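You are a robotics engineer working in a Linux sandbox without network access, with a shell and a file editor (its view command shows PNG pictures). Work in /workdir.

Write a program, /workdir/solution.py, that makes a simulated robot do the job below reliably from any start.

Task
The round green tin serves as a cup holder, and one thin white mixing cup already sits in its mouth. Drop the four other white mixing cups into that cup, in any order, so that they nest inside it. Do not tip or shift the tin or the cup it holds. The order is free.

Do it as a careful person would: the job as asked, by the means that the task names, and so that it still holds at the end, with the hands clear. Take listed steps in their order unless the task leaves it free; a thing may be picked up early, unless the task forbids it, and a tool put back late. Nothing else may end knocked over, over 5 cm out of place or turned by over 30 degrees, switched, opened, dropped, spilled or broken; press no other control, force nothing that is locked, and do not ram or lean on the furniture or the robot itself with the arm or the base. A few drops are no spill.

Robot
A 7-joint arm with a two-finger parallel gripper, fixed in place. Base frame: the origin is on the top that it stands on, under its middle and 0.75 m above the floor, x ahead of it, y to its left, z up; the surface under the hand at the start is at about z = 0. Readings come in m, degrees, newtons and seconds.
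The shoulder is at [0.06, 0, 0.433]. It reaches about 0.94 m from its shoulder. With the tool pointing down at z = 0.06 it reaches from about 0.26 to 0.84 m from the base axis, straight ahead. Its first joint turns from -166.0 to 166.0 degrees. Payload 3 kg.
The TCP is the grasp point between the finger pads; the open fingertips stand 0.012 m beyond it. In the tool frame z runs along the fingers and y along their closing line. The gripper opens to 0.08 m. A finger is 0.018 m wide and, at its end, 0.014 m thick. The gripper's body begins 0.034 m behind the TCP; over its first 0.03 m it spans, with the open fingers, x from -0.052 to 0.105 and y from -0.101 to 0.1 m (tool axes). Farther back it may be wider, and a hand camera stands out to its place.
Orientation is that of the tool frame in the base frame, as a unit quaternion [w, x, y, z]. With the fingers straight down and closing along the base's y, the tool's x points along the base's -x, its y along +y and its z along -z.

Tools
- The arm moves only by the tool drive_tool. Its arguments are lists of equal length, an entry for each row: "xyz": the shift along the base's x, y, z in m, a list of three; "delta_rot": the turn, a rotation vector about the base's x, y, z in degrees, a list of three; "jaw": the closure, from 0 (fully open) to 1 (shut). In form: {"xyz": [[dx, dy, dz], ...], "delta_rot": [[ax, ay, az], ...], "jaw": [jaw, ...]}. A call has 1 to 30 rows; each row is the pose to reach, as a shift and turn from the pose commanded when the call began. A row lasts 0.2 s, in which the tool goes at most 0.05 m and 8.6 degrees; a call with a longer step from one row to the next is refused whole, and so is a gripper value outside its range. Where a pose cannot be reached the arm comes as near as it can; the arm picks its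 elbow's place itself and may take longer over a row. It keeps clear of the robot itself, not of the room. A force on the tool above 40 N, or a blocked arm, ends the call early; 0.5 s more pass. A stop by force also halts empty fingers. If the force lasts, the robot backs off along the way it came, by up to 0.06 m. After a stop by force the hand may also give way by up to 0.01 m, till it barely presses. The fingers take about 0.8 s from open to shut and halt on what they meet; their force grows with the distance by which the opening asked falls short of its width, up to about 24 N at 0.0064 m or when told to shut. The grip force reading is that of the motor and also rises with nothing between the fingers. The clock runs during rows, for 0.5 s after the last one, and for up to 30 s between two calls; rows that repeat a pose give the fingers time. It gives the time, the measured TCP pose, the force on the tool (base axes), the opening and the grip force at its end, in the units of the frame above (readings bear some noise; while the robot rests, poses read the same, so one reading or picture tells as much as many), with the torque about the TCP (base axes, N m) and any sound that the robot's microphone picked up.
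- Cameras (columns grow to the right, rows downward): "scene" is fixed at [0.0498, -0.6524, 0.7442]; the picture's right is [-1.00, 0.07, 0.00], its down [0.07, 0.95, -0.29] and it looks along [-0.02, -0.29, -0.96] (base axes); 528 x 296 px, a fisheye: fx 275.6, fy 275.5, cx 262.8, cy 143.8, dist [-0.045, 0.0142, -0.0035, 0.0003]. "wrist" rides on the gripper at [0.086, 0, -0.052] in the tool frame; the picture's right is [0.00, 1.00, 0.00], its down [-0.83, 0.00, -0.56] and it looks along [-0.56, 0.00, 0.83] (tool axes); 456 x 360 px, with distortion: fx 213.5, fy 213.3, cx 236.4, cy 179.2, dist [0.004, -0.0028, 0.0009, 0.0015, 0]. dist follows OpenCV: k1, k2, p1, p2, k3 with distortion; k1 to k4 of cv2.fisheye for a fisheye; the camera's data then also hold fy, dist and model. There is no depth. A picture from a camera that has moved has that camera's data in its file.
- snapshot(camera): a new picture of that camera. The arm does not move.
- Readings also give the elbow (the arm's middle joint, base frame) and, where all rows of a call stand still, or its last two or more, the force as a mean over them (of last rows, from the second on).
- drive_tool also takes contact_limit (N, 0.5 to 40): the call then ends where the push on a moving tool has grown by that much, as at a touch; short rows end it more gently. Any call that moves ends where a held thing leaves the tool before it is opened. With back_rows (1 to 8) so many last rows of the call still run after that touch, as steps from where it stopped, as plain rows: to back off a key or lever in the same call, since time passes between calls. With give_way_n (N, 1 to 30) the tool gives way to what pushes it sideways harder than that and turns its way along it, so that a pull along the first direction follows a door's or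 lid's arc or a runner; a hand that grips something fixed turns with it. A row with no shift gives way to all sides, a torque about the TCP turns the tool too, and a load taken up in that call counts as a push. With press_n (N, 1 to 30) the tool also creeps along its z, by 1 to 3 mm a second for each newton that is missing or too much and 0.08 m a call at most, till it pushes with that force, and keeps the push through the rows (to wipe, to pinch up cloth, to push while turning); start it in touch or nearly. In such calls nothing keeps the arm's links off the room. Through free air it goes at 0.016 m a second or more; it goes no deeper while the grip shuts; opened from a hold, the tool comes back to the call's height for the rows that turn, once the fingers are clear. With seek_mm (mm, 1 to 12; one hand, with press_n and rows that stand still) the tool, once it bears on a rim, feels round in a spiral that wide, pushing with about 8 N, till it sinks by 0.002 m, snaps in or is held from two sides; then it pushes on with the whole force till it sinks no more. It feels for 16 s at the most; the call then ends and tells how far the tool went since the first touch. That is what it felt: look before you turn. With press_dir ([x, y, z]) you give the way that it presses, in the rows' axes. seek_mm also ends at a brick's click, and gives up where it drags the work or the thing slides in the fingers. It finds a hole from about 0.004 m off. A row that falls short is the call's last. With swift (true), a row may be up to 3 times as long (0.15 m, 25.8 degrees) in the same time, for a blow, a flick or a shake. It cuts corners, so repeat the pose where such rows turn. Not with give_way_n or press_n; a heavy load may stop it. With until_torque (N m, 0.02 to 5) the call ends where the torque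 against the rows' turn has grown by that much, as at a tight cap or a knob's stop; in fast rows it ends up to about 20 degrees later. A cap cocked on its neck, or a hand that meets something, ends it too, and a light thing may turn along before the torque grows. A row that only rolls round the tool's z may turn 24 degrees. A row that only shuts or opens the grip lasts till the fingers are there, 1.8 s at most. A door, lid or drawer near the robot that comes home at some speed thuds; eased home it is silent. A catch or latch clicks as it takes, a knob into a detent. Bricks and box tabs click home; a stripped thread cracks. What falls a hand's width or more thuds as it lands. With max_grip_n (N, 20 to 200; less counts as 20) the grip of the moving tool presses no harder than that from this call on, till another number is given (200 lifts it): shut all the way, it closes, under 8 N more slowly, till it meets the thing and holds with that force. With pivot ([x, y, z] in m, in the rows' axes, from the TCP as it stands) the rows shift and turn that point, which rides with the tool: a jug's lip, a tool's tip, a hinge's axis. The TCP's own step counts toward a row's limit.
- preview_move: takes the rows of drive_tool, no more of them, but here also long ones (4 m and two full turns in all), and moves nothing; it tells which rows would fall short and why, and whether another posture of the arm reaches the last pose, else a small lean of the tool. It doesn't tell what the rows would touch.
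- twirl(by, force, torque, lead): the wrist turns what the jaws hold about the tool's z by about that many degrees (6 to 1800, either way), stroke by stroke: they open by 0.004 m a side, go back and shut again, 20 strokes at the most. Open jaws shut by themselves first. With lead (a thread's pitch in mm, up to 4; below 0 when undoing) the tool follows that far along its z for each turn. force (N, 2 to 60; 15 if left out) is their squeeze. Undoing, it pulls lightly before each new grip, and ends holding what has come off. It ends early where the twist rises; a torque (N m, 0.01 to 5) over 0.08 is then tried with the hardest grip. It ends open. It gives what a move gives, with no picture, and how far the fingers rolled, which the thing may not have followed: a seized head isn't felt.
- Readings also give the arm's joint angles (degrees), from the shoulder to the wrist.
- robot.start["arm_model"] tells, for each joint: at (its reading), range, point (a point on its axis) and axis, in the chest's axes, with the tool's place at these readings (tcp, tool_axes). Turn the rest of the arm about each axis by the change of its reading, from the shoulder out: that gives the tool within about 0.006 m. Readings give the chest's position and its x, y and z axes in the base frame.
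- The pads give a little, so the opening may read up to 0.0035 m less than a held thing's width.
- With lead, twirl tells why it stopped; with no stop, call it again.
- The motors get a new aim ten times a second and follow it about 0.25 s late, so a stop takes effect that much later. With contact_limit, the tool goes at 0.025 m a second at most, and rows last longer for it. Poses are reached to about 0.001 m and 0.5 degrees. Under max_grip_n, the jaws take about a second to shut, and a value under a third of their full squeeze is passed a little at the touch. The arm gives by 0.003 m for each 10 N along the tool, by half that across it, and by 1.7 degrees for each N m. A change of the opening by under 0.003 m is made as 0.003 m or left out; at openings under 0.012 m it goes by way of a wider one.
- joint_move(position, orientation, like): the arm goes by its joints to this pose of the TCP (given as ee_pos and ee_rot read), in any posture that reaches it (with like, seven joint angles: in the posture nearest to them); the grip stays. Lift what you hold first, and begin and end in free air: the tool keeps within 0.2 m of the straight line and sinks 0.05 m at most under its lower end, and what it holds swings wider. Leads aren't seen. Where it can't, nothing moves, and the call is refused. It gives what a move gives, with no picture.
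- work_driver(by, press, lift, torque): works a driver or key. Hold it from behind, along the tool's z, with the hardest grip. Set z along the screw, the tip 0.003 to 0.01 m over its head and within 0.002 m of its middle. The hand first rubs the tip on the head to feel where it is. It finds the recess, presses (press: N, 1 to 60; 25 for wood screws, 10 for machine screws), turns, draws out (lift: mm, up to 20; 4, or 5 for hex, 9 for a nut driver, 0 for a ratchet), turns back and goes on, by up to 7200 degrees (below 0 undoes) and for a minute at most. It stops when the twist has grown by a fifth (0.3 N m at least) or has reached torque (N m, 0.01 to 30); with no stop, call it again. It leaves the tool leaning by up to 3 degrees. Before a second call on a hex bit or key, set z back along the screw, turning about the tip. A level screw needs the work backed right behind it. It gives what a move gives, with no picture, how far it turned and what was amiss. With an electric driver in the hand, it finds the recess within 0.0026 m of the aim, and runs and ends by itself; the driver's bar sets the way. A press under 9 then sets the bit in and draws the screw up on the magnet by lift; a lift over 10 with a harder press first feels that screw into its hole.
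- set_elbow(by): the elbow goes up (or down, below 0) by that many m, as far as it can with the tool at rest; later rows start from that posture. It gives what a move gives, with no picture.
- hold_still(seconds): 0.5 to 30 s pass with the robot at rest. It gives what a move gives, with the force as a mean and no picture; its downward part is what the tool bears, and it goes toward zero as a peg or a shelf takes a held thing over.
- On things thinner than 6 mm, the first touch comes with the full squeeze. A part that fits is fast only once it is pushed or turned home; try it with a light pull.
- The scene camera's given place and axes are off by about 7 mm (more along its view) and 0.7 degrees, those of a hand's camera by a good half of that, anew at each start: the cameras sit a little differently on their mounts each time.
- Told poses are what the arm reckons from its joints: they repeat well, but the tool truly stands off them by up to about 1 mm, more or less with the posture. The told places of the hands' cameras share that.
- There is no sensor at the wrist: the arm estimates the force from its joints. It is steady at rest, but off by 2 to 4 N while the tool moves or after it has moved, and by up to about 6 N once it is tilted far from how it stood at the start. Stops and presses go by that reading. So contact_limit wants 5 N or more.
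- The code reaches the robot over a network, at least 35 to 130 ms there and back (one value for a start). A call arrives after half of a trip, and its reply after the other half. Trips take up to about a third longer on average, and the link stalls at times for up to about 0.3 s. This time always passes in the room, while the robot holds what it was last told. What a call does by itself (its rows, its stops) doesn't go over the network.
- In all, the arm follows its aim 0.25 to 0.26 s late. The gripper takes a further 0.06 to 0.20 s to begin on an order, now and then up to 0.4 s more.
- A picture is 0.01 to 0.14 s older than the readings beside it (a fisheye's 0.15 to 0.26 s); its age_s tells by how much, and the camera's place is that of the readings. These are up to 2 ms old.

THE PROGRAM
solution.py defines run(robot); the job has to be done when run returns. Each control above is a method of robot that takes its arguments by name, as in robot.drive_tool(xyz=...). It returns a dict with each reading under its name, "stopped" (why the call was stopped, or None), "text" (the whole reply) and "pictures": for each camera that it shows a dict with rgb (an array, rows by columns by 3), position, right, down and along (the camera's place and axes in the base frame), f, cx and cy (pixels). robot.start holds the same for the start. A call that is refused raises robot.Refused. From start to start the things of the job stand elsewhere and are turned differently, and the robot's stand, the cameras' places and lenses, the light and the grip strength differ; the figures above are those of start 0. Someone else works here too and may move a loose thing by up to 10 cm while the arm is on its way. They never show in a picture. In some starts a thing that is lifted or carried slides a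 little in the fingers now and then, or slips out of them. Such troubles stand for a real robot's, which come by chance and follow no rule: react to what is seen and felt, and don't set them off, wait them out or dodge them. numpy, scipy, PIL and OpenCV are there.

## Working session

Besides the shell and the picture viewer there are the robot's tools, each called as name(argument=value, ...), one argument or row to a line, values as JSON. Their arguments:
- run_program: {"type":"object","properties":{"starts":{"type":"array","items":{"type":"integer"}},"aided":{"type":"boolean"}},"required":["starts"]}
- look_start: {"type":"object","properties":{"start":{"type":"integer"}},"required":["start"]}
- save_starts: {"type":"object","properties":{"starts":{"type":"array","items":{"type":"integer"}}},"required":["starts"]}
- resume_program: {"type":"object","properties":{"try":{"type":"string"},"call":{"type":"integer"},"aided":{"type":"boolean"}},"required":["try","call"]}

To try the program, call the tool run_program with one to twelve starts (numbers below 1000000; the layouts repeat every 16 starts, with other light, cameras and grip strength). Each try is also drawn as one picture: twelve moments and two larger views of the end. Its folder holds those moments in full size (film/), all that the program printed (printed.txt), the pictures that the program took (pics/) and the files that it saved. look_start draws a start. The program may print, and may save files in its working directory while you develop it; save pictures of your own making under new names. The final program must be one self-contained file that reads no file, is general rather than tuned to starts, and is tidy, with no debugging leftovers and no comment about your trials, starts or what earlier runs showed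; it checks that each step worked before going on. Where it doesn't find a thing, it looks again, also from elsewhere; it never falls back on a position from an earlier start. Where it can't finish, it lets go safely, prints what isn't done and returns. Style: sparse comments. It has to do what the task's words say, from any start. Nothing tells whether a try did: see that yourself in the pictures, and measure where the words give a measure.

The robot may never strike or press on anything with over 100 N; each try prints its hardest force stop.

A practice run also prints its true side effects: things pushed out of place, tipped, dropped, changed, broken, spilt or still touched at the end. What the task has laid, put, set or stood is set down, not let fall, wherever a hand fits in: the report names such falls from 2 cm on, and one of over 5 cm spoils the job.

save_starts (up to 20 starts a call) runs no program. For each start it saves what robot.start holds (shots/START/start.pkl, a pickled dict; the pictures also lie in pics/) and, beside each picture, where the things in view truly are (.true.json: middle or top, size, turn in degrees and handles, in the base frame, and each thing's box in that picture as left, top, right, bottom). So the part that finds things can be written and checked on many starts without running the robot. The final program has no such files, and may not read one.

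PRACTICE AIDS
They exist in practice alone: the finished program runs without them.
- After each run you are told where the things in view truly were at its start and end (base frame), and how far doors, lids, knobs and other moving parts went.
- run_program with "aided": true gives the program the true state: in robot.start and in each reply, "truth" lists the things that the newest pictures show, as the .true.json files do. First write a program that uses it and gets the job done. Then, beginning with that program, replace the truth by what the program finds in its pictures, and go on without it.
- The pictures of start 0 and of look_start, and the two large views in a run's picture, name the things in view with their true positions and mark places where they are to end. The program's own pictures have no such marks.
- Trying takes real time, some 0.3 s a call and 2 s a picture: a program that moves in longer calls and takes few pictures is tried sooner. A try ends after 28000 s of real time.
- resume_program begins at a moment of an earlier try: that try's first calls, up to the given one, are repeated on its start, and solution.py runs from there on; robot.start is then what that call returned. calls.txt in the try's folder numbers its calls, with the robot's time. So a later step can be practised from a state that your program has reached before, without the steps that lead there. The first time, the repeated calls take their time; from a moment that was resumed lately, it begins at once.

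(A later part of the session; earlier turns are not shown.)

View /workdir/v/z.png

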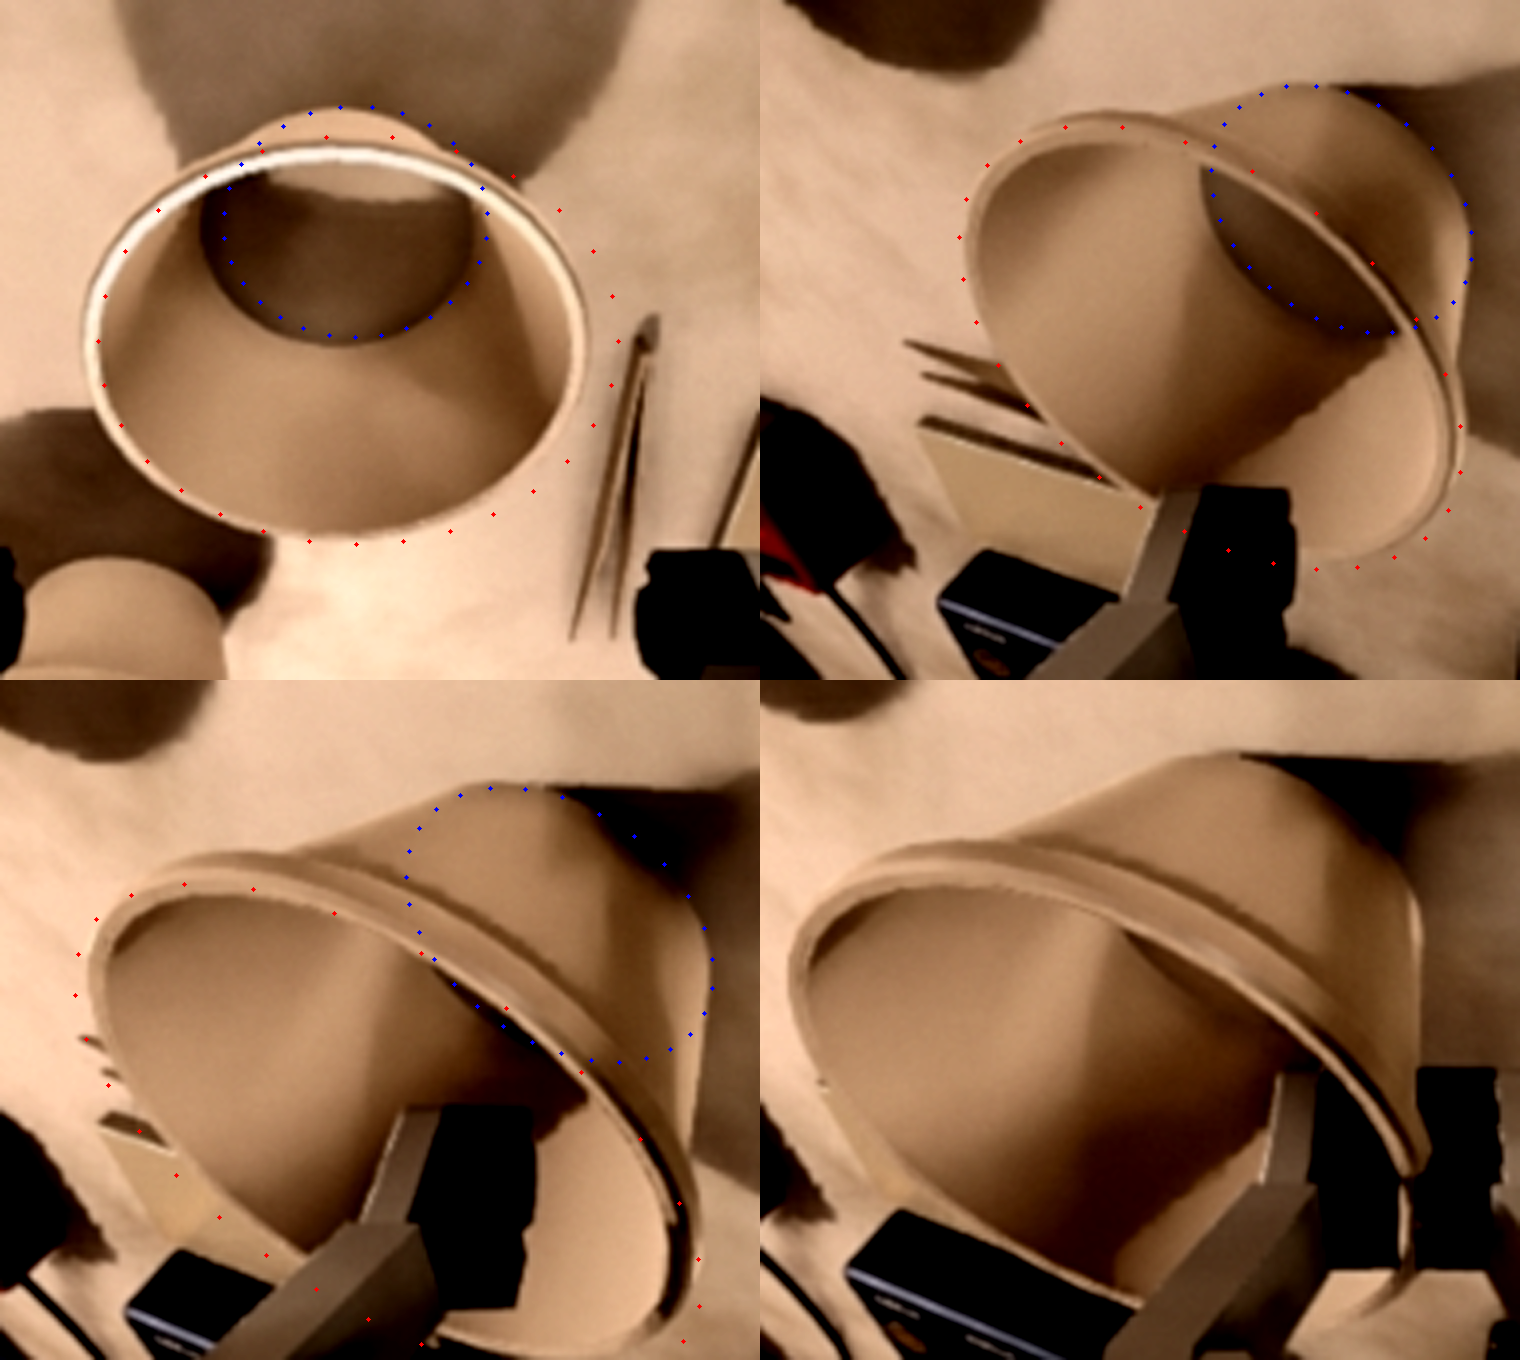

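```bash
cd /workdir; cat > z.py <<'E'
import pickle,cv2,numpy as np
def P(s,c): return pickle.load(open(f'shots/{s}/start.pkl','rb'))['pictures'][c]
def proj(p,X):
    d=np.atleast_2d(X)-p['position'];z=d@p['along'];x=d@p['right'];y=d@p['down'];r=np.hypot(x,y);t=np.arctan2(r,z);k=p['dist']
    td=t*(1+k[0]*t**2+k[1]*t**4+k[2]*t**6+k[3]*t**8)
    return np.stack([p['f']*td*x/r+p['cx'],p['fy']*td*y/r+p['cy']],-1)
if __name__=='__main__':
  out=[]
  for s,x0,y0 in((1,130,50),(4,150,110),(3,40,20),(2,70,70)):
    p=P(s,'scene');im=p['rgb'][y0:y0+170,x0:x0+210,::-1]
    im=(255*(im/255.)**0.6).astype(np.uint8)
    im=cv2.resize(im,None,fx=3.5,fy=3.5,interpolation=cv2.INTER_CUBIC)
    for x in np.arange(-0.2,0.21,0.05):
      for y in np.arange(-0.2,0.21,0.05):
        u=proj(p,[x,y,0.1])[0]; cv2.circle(im,(int((u[0]-x0+.5)*3.5),int((u[1]-y0+.5)*3.5)),2,(0,0,255) if abs(x)>1e-6 and abs(y)>1e-6 else (0,255,0),-1)
    out.append(im)
  cv2.imwrite('v/z.png',np.vstack([np.hstack(out[:2]),np.hstack(out[2:])]))
E
python3 z.py
```

```text
(no output)
```

View /workdir/v/z.png

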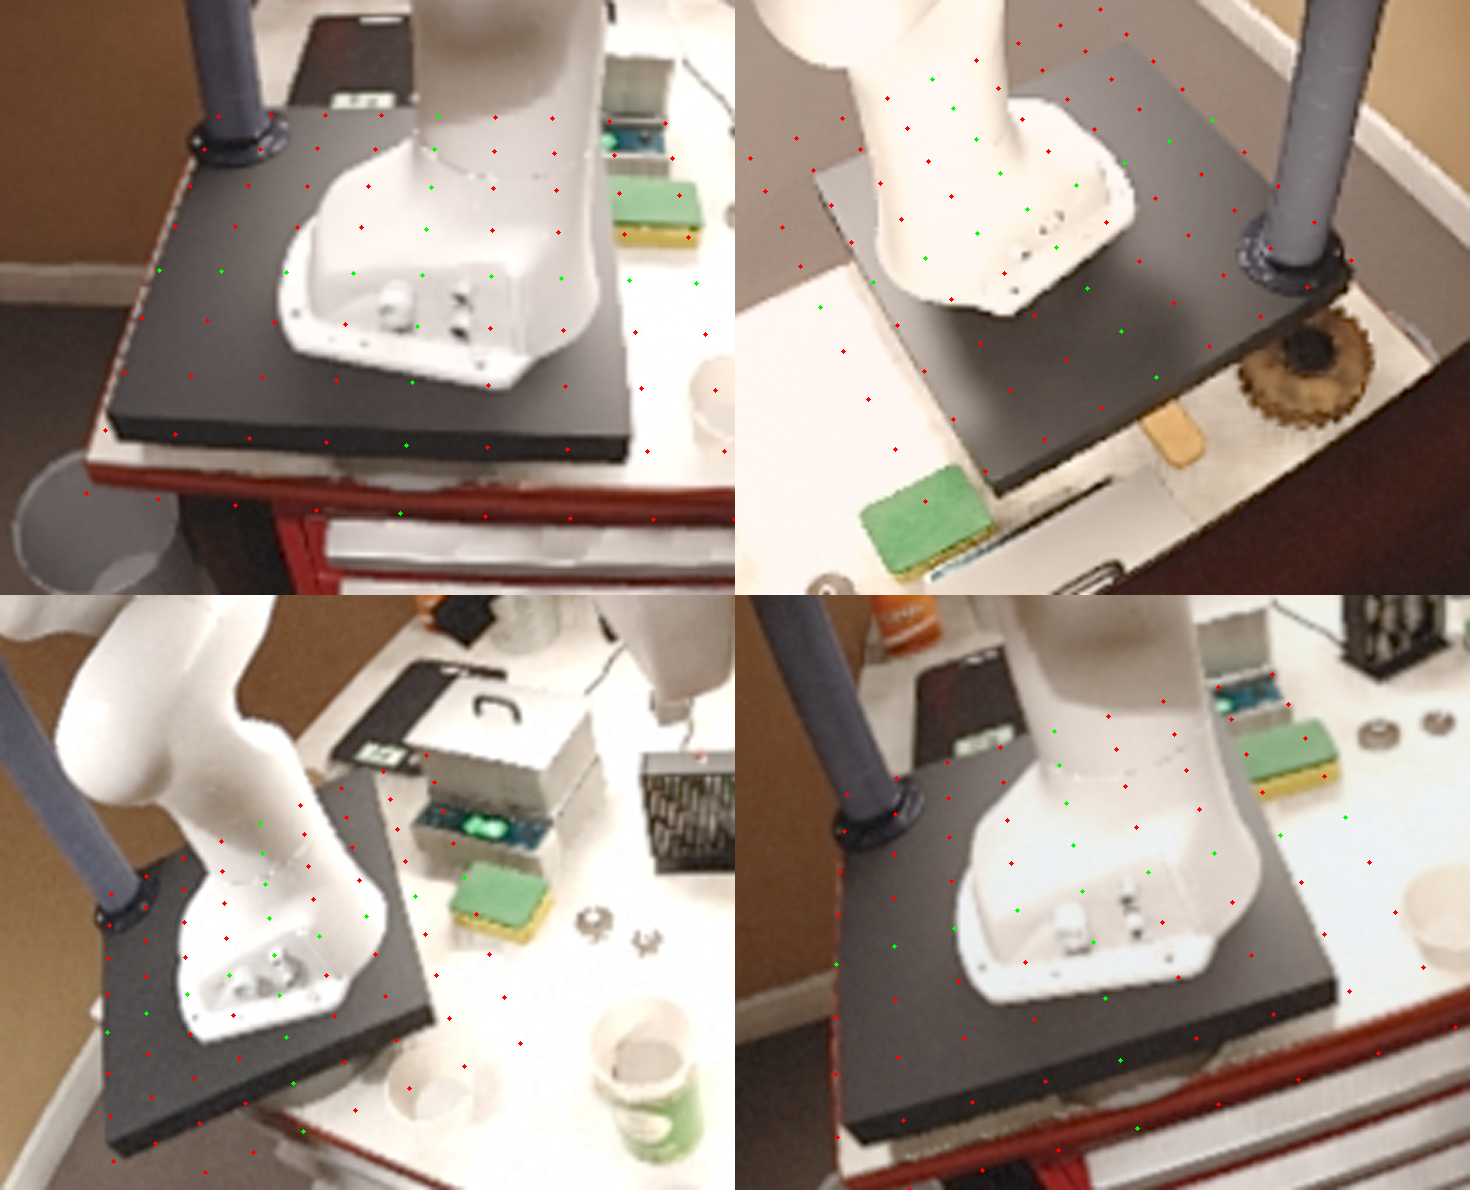

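```bash
cd /workdir; cat > t.py <<'E'
from z import *
from scipy.optimize import least_squares
for name,obs in (('lamp',{8:(189,175),5:(176,162),9:(402,260),12:(395,250),10:(215,86)}),('elbow',{8:(95,127),5:(91,127),9:(318,226),12:(315,216)})):
    f=lambda X:np.concatenate([proj(P(s,'scene'),X)[0]-u for s,u in obs.items()])
    r=least_squares(f,[1,0.2,0.6]);print(name,r.x,r.fun.round(1))
import json
for s in range(16):
    d=pickle.load(open(f'shots/{s}/start.pkl','rb'))
    t=[x for x in json.load(open(f'shots/{s}/pics/000_wrist.true.json'))['things'] if x['name']=='mixing cup']
    az=lambda p:round(np.degrees(np.arctan2(p[1],p[0]-.06)))
    print(s,'hand',az(d['ee_pos']),[(az(x['centre']),round(np.hypot(x['centre'][0]-.06,x['centre'][1]),2),x['centre'][2]>.1) for x in t], d['pictures']['wrist']['cx'],d['pictures']['wrist']['dist'][0])
E
python3 t.py | sed 's/np.float64//g; s/, False//g'
```

```text
lamp [ 0.88168206 -0.09146946  0.56288842] [-12.1 -10.3  -5.9  -5.3 -15.5  12.9  45.1  12.4  -7.3  -5.1]
elbow [0.74816471 0.1908075  0.69106162] [-15.3  -7.7  -7.2  -9.2 -16.7   8.5  41.9   8.8]
0 hand -106 [(-82, (0.49)), (-95, (0.21)), (-89, (0.64)), (-88, (0.8)), (-95, (0.45), True)] 236.4 0.004
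1 hand -42 [(-5, (0.52)), (-16, (0.19)), (10, (0.64)), (3, (0.81)), (3, (0.39), True)] 236.4 0.004
2 hand -13 [(-7, (0.54)), (-17, (0.21)), (10, (0.64)), (4, (0.76)), (3, (0.39), True)] 236.4 0.004
3 hand -34 [(-57, (0.48)), (-71, (0.18)), (-40, (0.54)), (-51, (0.66)), (-49, (0.36), True)] 236.4 0.004
4 hand -47 [(-4, (0.66)), (20, (0.34)), (9, (0.54)), (1, (0.81))] 236.4 0.004
5 hand 4 [(-4, (0.73)), (21, (0.31)), (11, (0.51)), (6, (0.74)), (3, (0.39), True)] 236.4 0.004
6 hand 22 [(-5, (0.55)), (-13, (0.16)), (11, (0.52)), (-1, (0.81)), (3, (0.39), True)] 236.4 0.004
7 hand 12 [(7, (0.25)), (-1, (0.75)), (-17, (0.3)), (-40, (0.17)), (-3, (0.39), True)] 236.4 0.004
8 hand 28 [(1, (0.69)), (19, (0.41)), (1, (0.54)), (-2, (0.85)), (3, (0.39), True)] 236.4 0.004
9 hand 15 [(-4, (0.53)), (0, (0.28)), (15, (0.45)), (7, (0.71)), (3, (0.39), True)] 236.4 0.004
10 hand -37 [(5, (0.72)), (26, (0.18)), (9, (0.53)), (8, (0.87)), (3, (0.39), True)] 236.4 0.004
11 hand 24 [(-6, (0.51)), (10, (0.18)), (8, (0.53)), (9, (0.69)), (3, (0.39), True)] 236.4 0.004
12 hand -6 [(-6, (0.53)), (-15, (0.27)), (12, (0.54)), (8, (0.72)), (3, (0.39), True)] 236.4 0.004
13 hand -54 [(-57, (0.5)), (-75, (0.21)), (-44, (0.55)), (-40, (0.83)), (-49, (0.36), True)] 236.4 0.004
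14 hand -51 [(-89, (0.68)), (-84, (0.2)), (-89, (0.56)), (-87, (0.86))] 236.4 0.004
15 hand 16 [(44, (0.58)), (49, (0.27)), (57, (0.59)), (52, (0.88)), (54, (0.41), True)] 236.4 0.004
```

```bash
cd /workdir; mkdir -p src; cat > src/a_arm.py <<'E'
"""Nest four mixing cups in the cup that sits in the green tin.

The wrist camera finds the cups by their edges. Each cup is pinched by its wall,
measured in the hand, lowered into the stack and let go just above its seat.
"""
import itertools

import cv2
import numpy as np
from scipy.optimize import least_squares
from scipy.spatial.transform import Rotation

# Sizes in m, angles in degrees. A cup's place is the middle of its rim.
RIM_R, FOOT_R, CUP_H, WALL_LEAN = 0.041, 0.027, 0.046, 15.0
TIN_R, TIN_H, HOLDER_Z, NEST_STEP = 0.039, 0.119, 0.140, 0.0055
LOOSE_CUPS = 4

SHOULDER = np.array([0.06, 0.0, 0.433])
PLATE = np.array([[-0.21, -0.145, 0.0], [0.145, 0.225, 0.10]])
OPENING = 0.08
UP = np.array([0.0, 0.0, 1.0])
DOWN = np.diag([-1.0, 1.0, -1.0])


def unit(v):
    return v / np.maximum(np.linalg.norm(v, axis=-1, keepdims=True), 1e-12)


def turn(vector):
    return Rotation.from_rotvec(np.array(vector, float), degrees=True).as_matrix()


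def turn_of(matrix):
    return Rotation.from_matrix(matrix).as_rotvec(degrees=True)


def heading(degrees):
    a = np.radians(degrees)
    return np.stack([np.cos(a), np.sin(a), 0 * a], -1)


def angle(a, b):
    return np.degrees(np.arccos(np.clip(np.dot(unit(a), unit(b)), -1, 1)))


def swing(a, b):
    """The shortest turn that takes direction a to direction b."""
    return turn(unit(np.cross(a, b)) * angle(a, b))


def gap(a, b):
    return float(np.hypot(a[0] - b[0], a[1] - b[1]))


def bearing(p):
    return float(np.degrees(np.arctan2(p[1] - SHOULDER[1], p[0] - SHOULDER[0])))


def to_polar(p, R):
    """Bearing, radius, height, roll of the wrist and lean of a tool pose."""
    lean = swing(-UP, R[:, 2])
    flat = lean.T @ R @ DOWN
    b = bearing(p)
    roll = (np.degrees(np.arctan2(flat[1, 0], flat[0, 0])) - b + 135) % 360 - 135
    return np.array([b, gap(p, SHOULDER), p[2], roll, *(turn(-b * UP) @ turn_of(lean))[:2]])


def from_polar(q):
    b, radius, z, roll, lean_x, lean_y = q
    p = np.array([*(SHOULDER + radius * heading(b))[:2], z])
    return p, turn(b * UP) @ turn([lean_x, lean_y, 0]) @ turn(roll * UP) @ DOWN


class Trouble(Exception):
    """A step did not work."""


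class Arm:
    def __init__(self, robot):
        self.robot = robot
        self.reading = robot.start
        self.p, self.R = self.measured()
        self.jaw = 0.0

    def measured(self):
        w, x, y, z = self.reading["ee_rot"]
        return np.array(self.reading["ee_pos"], float), Rotation.from_quat([x, y, z, w]).as_matrix()

    def rows(self, poses):
        return dict(xyz=[(p - self.p).tolist() for p, _ in poses],
                    delta_rot=[turn_of(R @ self.R.T).tolist() for _, R in poses],
                    jaw=[self.jaw] * len(poses))

    def follow(self, poses, **options):
        """Drive through the poses; tells whether the last one was reached."""
        for i in range(0, len(poses), 21):
            part = poses[i:i + 21]
            self.reading = self.robot.drive_tool(**self.rows(part), **options)
            self.p, self.R = part[-1]
            p, R = self.measured()
            LOG('drive', p.round(4), to_polar(p, R)[3:].round(), 'err', (1000 * (p - self.p)).round(1), np.linalg.norm(turn_of(R @ self.R.T)).round(1), 'F', self.reading['contact_force'], 'w', self.reading['width'], self.reading['stopped'] or '', np.round(self.reading['joint angles']).astype(int), self.reading['time_s'])
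            if (self.reading["stopped"] or np.linalg.norm(p - self.p) > 0.004
                    or np.linalg.norm(turn_of(R @ self.R.T)) > 2.5):
                self.p, self.R = p, R
                return False
        return True

    @staticmethod
    def pace(pose_at, step):
        """Poses along pose_at(0..1), eased at both ends and within the limits of a row."""
        for n in itertools.count(2):
            s = np.linspace(0, 1, n + 1)
            poses = [pose_at(t) for t in 0.4 * s + 0.6 * (0.5 - 0.5 * np.cos(np.pi * s))]
            if all(np.linalg.norm(b[0] - a[0]) <= step and np.linalg.norm(turn_of(b[1] @ a[1].T)) <= 8
                   for a, b in zip(poses, poses[1:])):
                return poses[1:]

    def line(self, p, R=None, step=0.04, **options):
        p0, R0 = self.p, self.R
        spin = np.zeros(3) if R is None else turn_of(R @ R0.T)
        return self.follow(self.pace(lambda t: (p0 + t * (p - p0), turn(t * spin) @ R0), step), **options)

    def arc(self, p, R, step=0.045):
        """Go round the shoulder's axis, turning the wrist the way that its range allows."""
        a, b = to_polar(self.p, self.R), to_polar(p, R)
        return self.follow(self.pace(lambda t: from_polar(a + t * (b - a)), step))

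    def grip(self, opening):
        self.jaw = float(np.clip(1 - opening / OPENING, 0, 1))
        self.follow([(self.p, self.R)])
        return self.reading["width"]

    def can_reach(self, poses):
        try:
            reply = self.robot.preview_move(**self.rows(poses))
        except self.robot.Refused:
            return False
        LOG('preview', reply['text'])
        return "would fall short" not in reply or str(reply["would fall short"]).startswith("no")
E
cat > src/c_plan.py <<'E'


def box_points(x, y, z, spacing=0.012):
    axes = [np.linspace(a, b, int(np.ceil((b - a) / spacing)) + 1) for a, b in (x, y, z)]
    points = np.stack(np.meshgrid(*axes), -1).reshape(-1, 3)
    low, high = np.array([x, y, z]).T
    return points[(np.isclose(points, low) | np.isclose(points, high)).any(1)]


FINGERS = box_points((-0.009, 0.009), (-0.034, 0.034), (-0.034, 0.012))
PALM = np.vstack([box_points((-0.04, 0.04), (-0.101, 0.101), (-0.11, -0.034)),
                  box_points((-0.052, 0.105), (-0.035, 0.035), (-0.09, -0.034)),
                  box_points((-0.045, 0.045), (-0.045, 0.045), (-0.24, -0.11), 0.02)])
HAND = np.vstack([FINGERS, PALM])
PINCH_DEPTH = 0.003
PINCH_OPENING = 0.034


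def clearance(points, posts):
    """Least distance of points from the robot's plate and from posts (x, y, top) of a cup's width."""
    least = np.linalg.norm(np.maximum(np.maximum(PLATE[0] - points, points - PLATE[1]), 0), axis=1).min()
    for post in posts:
        side = np.hypot(*(points[:, :2] - post[:2]).T) - RIM_R
        above = points[:, 2] - post[2]
        outside = np.hypot(np.maximum(side, 0), np.maximum(above, 0))
        least = min(least, np.where(outside > 0, outside, np.maximum(side, above)).min())
    return float(least)


def posture(p, R):
    """How far the arm must stretch, and how much its wrist bends, with the elbow up."""
    hub = p - 0.2104 * R[:, 2]
    out = heading(bearing(hub))
    forearm = out
    for _ in range(4):
        wrist = hub - 0.088 * unit(forearm - R[:, 2] * (forearm @ R[:, 2]))
        stretch = np.linalg.norm(wrist - SHOULDER)
        along = unit(wrist - SHOULDER)
        dip = np.arccos(np.clip((stretch ** 2 + 0.3928 ** 2 - 0.3266 ** 2) / (2 * stretch * 0.3928), -1, 1))
        forearm = along * np.cos(dip) - unit(UP - along * along[2]) * np.sin(dip)
        forearm = forearm + out * max(0.0, 0.3 - (forearm - R[:, 2]) @ out) * 0
    return stretch, angle(forearm, R[:, 2]) * (1 if (hub - wrist) @ out > 0 else -1)


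def pinch_pose(rim, side, flip, pitch=0.0, lean=0.0):
    """Tool pose that pinches the wall of an upright cup at the given side."""
    out = heading(side)
    tangent = np.cross(UP, out)
    wall = turn(WALL_LEAN * tangent)
    z, y = wall @ -UP, flip * wall @ out
    R = turn(lean * tangent) @ turn(pitch * y) @ np.column_stack([np.cross(y, z), y, z])
    return rim + (RIM_R - 0.002) * out + PINCH_DEPTH * z, R


def rank_pinches(rim, posts):
    ranked = []
    for side, flip, pitch, lean in itertools.product(range(0, 360, 15), (1, -1), (0, -20, 20), (0, 7, 14)):
        p, R = pinch_pose(rim, side, flip, pitch, lean)
        roll = to_polar(p, R)[3]
        stretch, bend = posture(p, R)
        if not -80 < roll < 170 or stretch > 0.722:
            continue
        hand = p + HAND @ R.T
        room = clearance(hand, posts)
        if room < 0.004:
            continue
        cost = (abs(pitch) / 20 + lean / 10 + abs(roll - 20) / 150 + (max(0, 0.035 - room) / 0.012) ** 2
                + (max(0, stretch - 0.69) / 0.012) ** 2 + (max(0, 25 - bend) / 12) ** 2)
        ranked.append((cost, side, flip, pitch, lean, round(room, 3), round(stretch, 3), round(bend), round(roll)))
    return sorted(ranked)
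E
cat > t.py <<'E'
exec(open('src/a_arm.py').read()+open('src/c_plan.py').read())
import json,time
for s in range(16):
    t=[x for x in json.load(open(f'shots/{s}/pics/000_wrist.true.json'))['things']]
    tin=[np.array([*x['top'][:2],0.165]) for x in t if x['name']=='cup'][0]
    C=sorted([np.array([*x['centre'][:2],0.046]) for x in t if x['name']=='mixing cup' and x['centre'][2]<.1],key=lambda c:gap(c,SHOULDER))
    t0=time.time()
    for i,c in enumerate(C):
        r=rank_pinches(c,[tin]+C[i+1:])
        if not r or r[0][0]>1.0: print(s,c[:2],len(r),np.round(r[0],3).tolist() if r else None)
print(time.time()-t0)
E
python3 t.py
```

```text
0 [ 0.042 -0.214] 101 [1.92, 345.0, -1.0, -20.0, 0.0, 0.034, 0.284, 25.0, 158.0]
0 [ 0.125 -0.485] 112 [1.16, 45.0, 1.0, 20.0, 0.0, 0.031, 0.462, 42.0, 31.0]
1 [ 0.242 -0.052] 109 [1.127, 315.0, -1.0, 0.0, 7.0, 0.036, 0.275, 21.0, 66.0]
3 [ 0.119 -0.167] 17 [4.89, 270.0, -1.0, 0.0, 14.0, 0.014, 0.288, 30.0, 74.0]
6 [ 0.213 -0.036] 100 [1.877, 345.0, -1.0, 0.0, 14.0, 0.033, 0.274, 27.0, 89.0]
7 [ 0.192 -0.112] 21 [3.023, 300.0, -1.0, 20.0, 14.0, 0.029, 0.304, 37.0, 79.0]
8 [0.446 0.132] 127 [1.3, 90.0, 1.0, 0.0, 7.0, 0.028, 0.42, 35.0, -24.0]
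8 [ 0.906 -0.036] 85 [1.079, 165.0, 1.0, 0.0, 7.0, 0.242, 0.689, 35.0, 77.0]
9 [0.341 0.   ] 152 [1.158, 270.0, -1.0, 0.0, 7.0, 0.028, 0.318, 24.0, 8.0]
9 [0.496 0.12 ] 124 [1.71, 0.0, -1.0, 20.0, 0.0, 0.028, 0.507, 53.0, 78.0]
10 [0.218 0.077] 107 [1.783, 75.0, -1.0, -20.0, 0.0, 0.038, 0.267, 22.0, 128.0]
10 [0.92 0.12] 50 [2.248, 180.0, 1.0, 0.0, 14.0, 0.249, 0.698, 28.0, 82.0]
11 [0.234 0.031] 112 [1.38, 315.0, -1.0, 0.0, 7.0, 0.028, 0.266, 20.0, 44.0]
13 [ 0.112 -0.201] 44 [1.883, 270.0, -1.0, 0.0, 14.0, 0.031, 0.315, 34.0, 78.0]
14 [ 0.082 -0.201] 77 [1.93, 270.0, -1.0, 0.0, 14.0, 0.031, 0.311, 34.0, 85.0]
14 [ 0.068 -0.558] 65 [1.416, 0.0, 1.0, 20.0, 0.0, 0.029, 0.581, 64.0, -7.0]
14 [ 0.112 -0.863] 60 [1.934, 90.0, 1.0, 0.0, 14.0, 0.195, 0.694, 26.0, 86.0]
15 [0.596 0.694] 38 [3.541, 225.0, 1.0, 0.0, 14.0, 0.237, 0.706, 31.0, 82.0]
2.039886474609375
```

```bash
cd /workdir; cat > t.py <<'E'
from z import *
exec(open('src/a_arm.py').read()+open('src/c_plan.py').read())
out=[]
for s in (10,7,15,2,4,5):
    d=pickle.load(open(f'shots/{s}/start.pkl','rb'));p=d['pictures']['scene']
    c=proj(p,np.array(d['ee_pos'])+[0,0,.08])[0]; h=int(275*0.17/np.linalg.norm(p['position']-d['ee_pos']-[0,0,.08]))
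    k=500/(2*h);M=np.array([[k,0,250-k*c[0]],[0,k,250-k*c[1]]])
    im=cv2.warpAffine((255*(p['rgb'][...,::-1]/255.)**0.55).astype(np.uint8),M,(500,500),flags=cv2.INTER_CUBIC)
    for B in (((-0.04, 0.04), (-0.101, 0.101), (-0.11, -0.034)),((-0.052, 0.105), (-0.035, 0.035), (-0.09, -0.034))):
        V=np.array(list(itertools.product(*B)));U=(proj(p,d['ee_pos']+V@DOWN.T)-c)*k+250
        for i in range(8):
            for j in (1,2,4):
                if i&j: cv2.line(im,tuple(U[i].astype(int).tolist()),tuple(U[i^j].astype(int).tolist()),(0,255,0),1)
    out.append(im)
cv2.imwrite('v/z.png',np.vstack([np.hstack(out[:3]),np.hstack(out[3:])]))
E
python3 t.py
```

```text
(no output)
```

View /workdir/v/z.png

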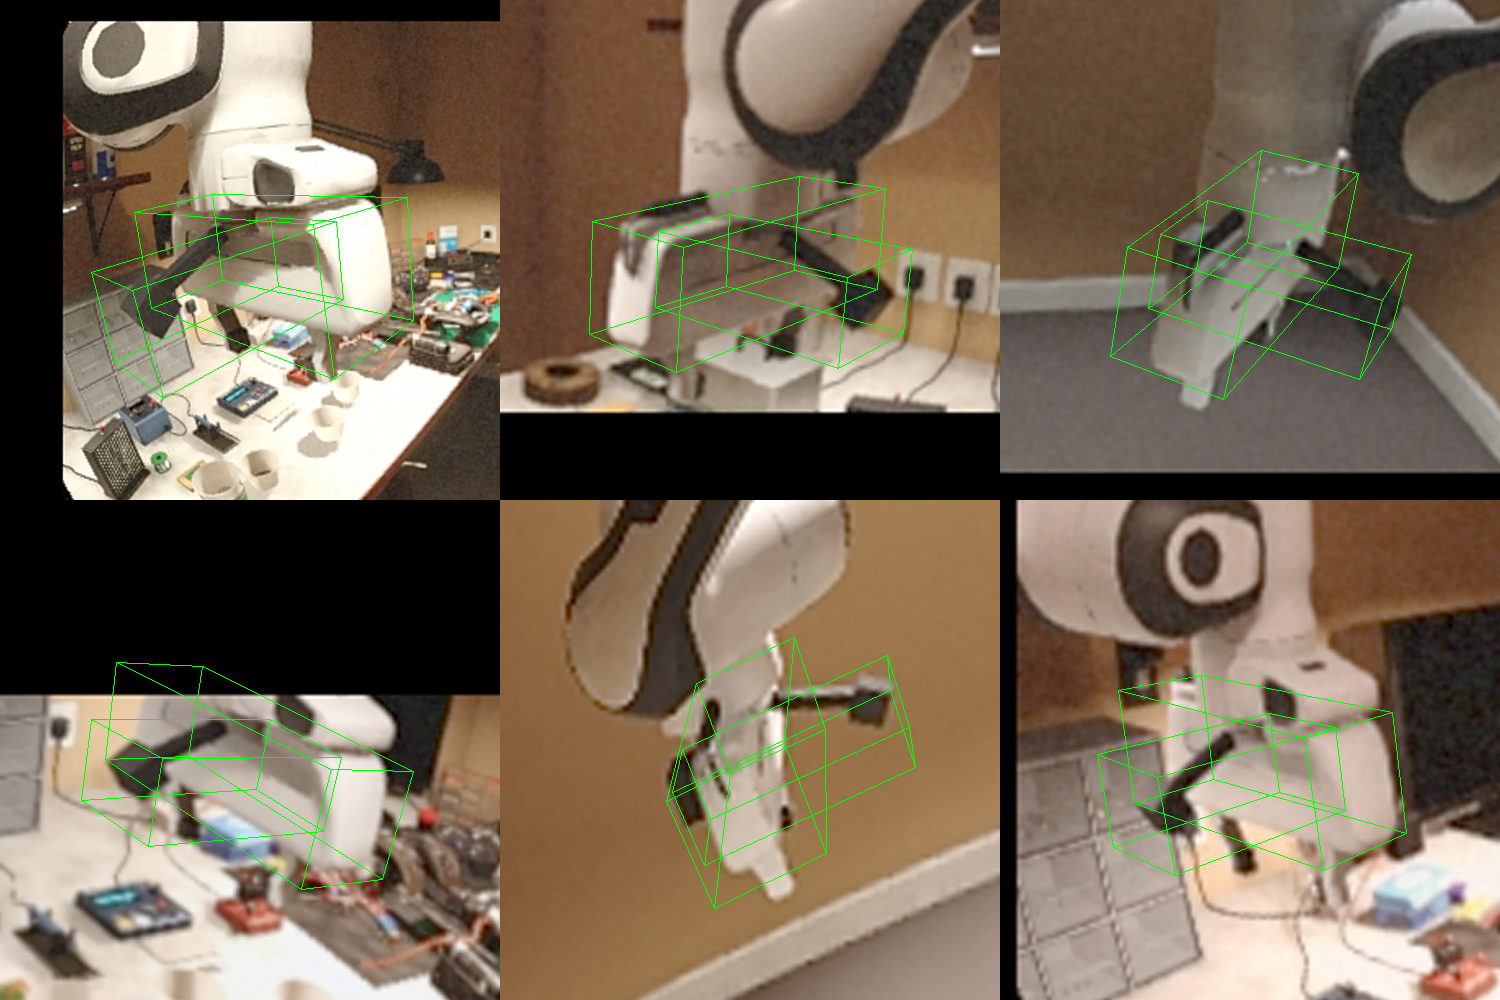

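```bash
cd /workdir; cat > src/c_plan.py <<'E'


def box_points(x, y, z, spacing=0.012):
    axes = [np.linspace(a, b, int(np.ceil((b - a) / spacing)) + 1) for a, b in (x, y, z)]
    points = np.stack(np.meshgrid(*axes), -1).reshape(-1, 3)
    low, high = np.array([x, y, z]).T
    return points[(np.isclose(points, low) | np.isclose(points, high)).any(1)]


HAND = np.vstack([box_points((-0.009, 0.009), (-0.034, 0.034), (-0.034, 0.012)),
                  box_points((-0.045, 0.034), (-0.101, 0.101), (-0.11, -0.034)),
                  box_points((-0.052, 0.105), (-0.025, 0.025), (-0.09, -0.034)),
                  box_points((-0.06, 0.06), (-0.06, 0.06), (-0.24, -0.11), 0.02)])
PINCH_DEPTH = 0.003
PINCH_OPENING = 0.034
TRAVEL_Z = 0.245


def plate_offset(points):
    return points - np.clip(points, *PLATE)


def clearance(points, posts):
    """Least distance of points from the robot's plate and from posts (x, y, top) of a cup's width."""
    least = np.linalg.norm(plate_offset(points), axis=1).min()
    for post in posts:
        side = np.hypot(*(points[:, :2] - post[:2]).T) - RIM_R
        above = points[:, 2] - post[2]
        outside = np.hypot(np.maximum(side, 0), np.maximum(above, 0))
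        least = min(least, np.where(outside > 0, outside, np.maximum(side, above)).min())
    return float(least)


def posture(p, R):
    """How far the arm must stretch, and how much its wrist bends, with the elbow up."""
    hub = p - 0.2104 * R[:, 2]
    out = forearm = heading(bearing(hub))
    for _ in range(4):
        wrist = hub - 0.088 * unit(forearm - R[:, 2] * (forearm @ R[:, 2]))
        stretch = np.linalg.norm(wrist - SHOULDER)
        along = unit(wrist - SHOULDER)
        dip = np.arccos(np.clip((stretch ** 2 + 0.3928 ** 2 - 0.3266 ** 2) / (2 * stretch * 0.3928), -1, 1))
        forearm = along * np.cos(dip) - unit(UP - along * along[2]) * np.sin(dip)
    return stretch, angle(forearm, R[:, 2]) * (1 if (hub - wrist) @ out > 0 else -1)


class Pinch:
    """A way to take an upright cup by its wall: from which side, and how the hand is turned."""

    def __init__(self, rim, side, flip, pitch, lean):
        out = heading(side)
        tangent = np.cross(UP, out)
        wall = turn(WALL_LEAN * tangent)
        z, y = wall @ -UP, flip * wall @ out
        seated = turn(pitch * y) @ np.column_stack([np.cross(y, z), y, z])
        self.R = turn(lean * tangent) @ seated
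        self.offset = (RIM_R - 0.002) * out + PINCH_DEPTH * z
        self.held = (seated.T @ -self.offset, seated.T @ UP)
        self.p = rim + self.offset
        self.cost = abs(pitch) / 20 + lean / 10
        self.top = None
        away = plate_offset(rim)
        self.free = 0.012 * UP + unit(away) * max(0.0, RIM_R + 0.015 - np.linalg.norm(away))
        self.args = (side, flip, pitch, lean)

    def judge(self, posts):
        roll = to_polar(self.p, self.R)[3]
        stretch, bend = posture(self.p, self.R)
        if not -80 < roll < 170 or stretch > 0.722:
            return False
        self.room = clearance(self.p + HAND @ self.R.T, posts)
        self.cost += (abs(roll - 20) / 150 + (max(0, 0.035 - self.room) / 0.012) ** 2
                      + (max(0, stretch - 0.69) / 0.012) ** 2 + (max(0, 25 - bend) / 12) ** 2)
        return self.room > 0.004

    def choose_way_up(self, posts):
        """The point at travel height through which the hand comes and goes."""
        ring = self.R @ self.held[0] + RIM_R * heading(np.arange(0, 360, 20)) - 0.02 * UP
        load = np.vstack([HAND @ self.R.T, ring])
        start = self.p + self.free
        best = np.inf
        for shift in [0 * UP] + [r * heading(a) for r in (0.03, 0.06, 0.1) for a in range(0, 360, 45)]:
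            top = np.array([*(start + shift)[:2], TRAVEL_Z])
            stretch, bend = posture(top, self.R)
            room = min(clearance(start + t * (top - start) + load, posts) for t in (0.1, 0.25, 0.4, 0.55, 0.7))
            cost = (np.linalg.norm(shift) / 0.1 + (max(0, 0.03 - room) / 0.01) ** 2
                    + (max(0, 0.26 - stretch) / 0.015) ** 2 + (max(0, 25 - bend) / 12) ** 2
                    + (max(0, stretch - 0.62) / 0.03) ** 2)
            if cost < best:
                best, self.top = cost, top
        self.cost += 0.5 * best


def rank_pinches(rim, posts):
    ways = itertools.product(range(0, 360, 15), (1, -1), (0, -20, 20), (0, 7, 14))
    pinches = [pinch for pinch in (Pinch(rim, *way) for way in ways) if pinch.judge(posts)]
    pinches = sorted(pinches, key=lambda pinch: pinch.cost)[:16]
    for pinch in pinches:
        pinch.choose_way_up(posts)
    return sorted(pinches, key=lambda pinch: pinch.cost)
E
cat > src/e2.py <<'E'

import pickle
def LOG(*a): print(*a)
def aim(target, distance, roll, lean):
    b=bearing(target)
    _,R=from_polar([b,0,0,roll,0,0])
    R=R@turn([0,lean,0])
    along=R@np.array([-0.56,0,0.83]); 
    return target-distance*along-R@np.array([0.086,0,-0.052]),R
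def run(robot):
    arm=Arm(robot); log=[]; known={}
    def cups(L): return [(t['centre'],t['tilt']) for t in L.get('truth',[]) if t['name']=='mixing cup']
    def snap(tag):
        L=robot.snapshot(camera='wrist'); L['tag']=tag; L['pose']=arm.measured(); L['width']=arm.reading['width']; L.pop('text'); log.append(L); print('  ',tag,cups(L)); return cups(L)
    tin=[np.array([*t['top'][:2],HOLDER_Z]) for t in robot.start['truth'] if t['name']=='cup'][0]
    b=bearing(arm.p)
    arm.arc(*from_polar([b,0.34,0.36,0,0,8])); snap('search')
    b=bearing(tin)
    for d,roll,lean in ((0.24,-55,10),(0.17,10,0),(0.22,110,0)):
        arm.arc(*aim(tin,d,roll,lean)); snap('calib')
    for q in ([b,0.33,0.31,0,0,25],[b,0.48,0.32,0,0,12],[b,0.66,0.26,0,0,0]):
        arm.arc(*from_polar(q)); C=snap('survey')
    top=tin.copy()
    for k in range(6):
        C=[np.array([c[0],c[1],CUP_H]) for c,t in C if c[2]<0.05 and c[2]>0]
        if not C: break
        C.sort(key=lambda c:gap(c,tin)); c=C[0]
        P=rank_pinches(c,[top]+C[1:])
        for pin in P:
            print('pinch',pin.args,round(pin.cost,2),round(pin.room,3),(pin.top-pin.p).round(3))
            if arm.can_reach([(pin.top,pin.R),(pin.p,pin.R)]): break
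        arm.jaw=1-PINCH_OPENING/OPENING
        arm.arc(pin.top,pin.R)
        near=pin.p-0.03*pin.R[:,2]
        arm.line(near+0.4*(pin.top-near)); C=snap('hover')
        if min(gap(x,c) for x,t in C)>0.003: print('MOVED'); arm.line(pin.top); continue
        arm.line(near); C=snap('near')
        if min(gap(x,c) for x,t in C)>0.003: print('MOVED2'); arm.line(pin.top); continue
        arm.line(pin.p,contact_limit=8); arm.grip(0)
        arm.line(pin.p+pin.free,step=0.015); snap('lift'); log[-1]['held']=pin.held
        arm.line(pin.top)
        p,R=from_polar([bearing(tin),0.4,0.25,0,0,0]); R=swing(R@pin.held[1],UP)@R
        g=top+0.021*UP-R@pin.held[0]
        arm.arc(np.array([*g[:2],TRAVEL_Z+0.01]),R); C=snap('over'); log[-1]['held']=pin.held
        if arm.reading['width']<0.0008: print('LOST'); arm.grip(0.08); arm.arc(*from_polar([bearing(tin),0.48,0.32,0,0,12])); C=snap('lost'); continue
        arm.line(g+0.03*UP); snap('entry'); log[-1]['held']=pin.held
        arm.line(g,contact_limit=6); snap('in'); log[-1]['held']=pin.held
        arm.grip(0.022); print(arm.reading.get('sound',''))
        arm.line(g-0.035*R[:,2]); arm.jaw=0; arm.line(np.array([*(g-0.035*R[:,2])[:2],TRAVEL_Z])); C=snap('after')
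        top[2]+=NEST_STEP
    pickle.dump(log,open('log.pkl','wb'))
E
cat src/a_arm.py src/c_plan.py src/e2.py > solution.py
```

```text
(no output)
```

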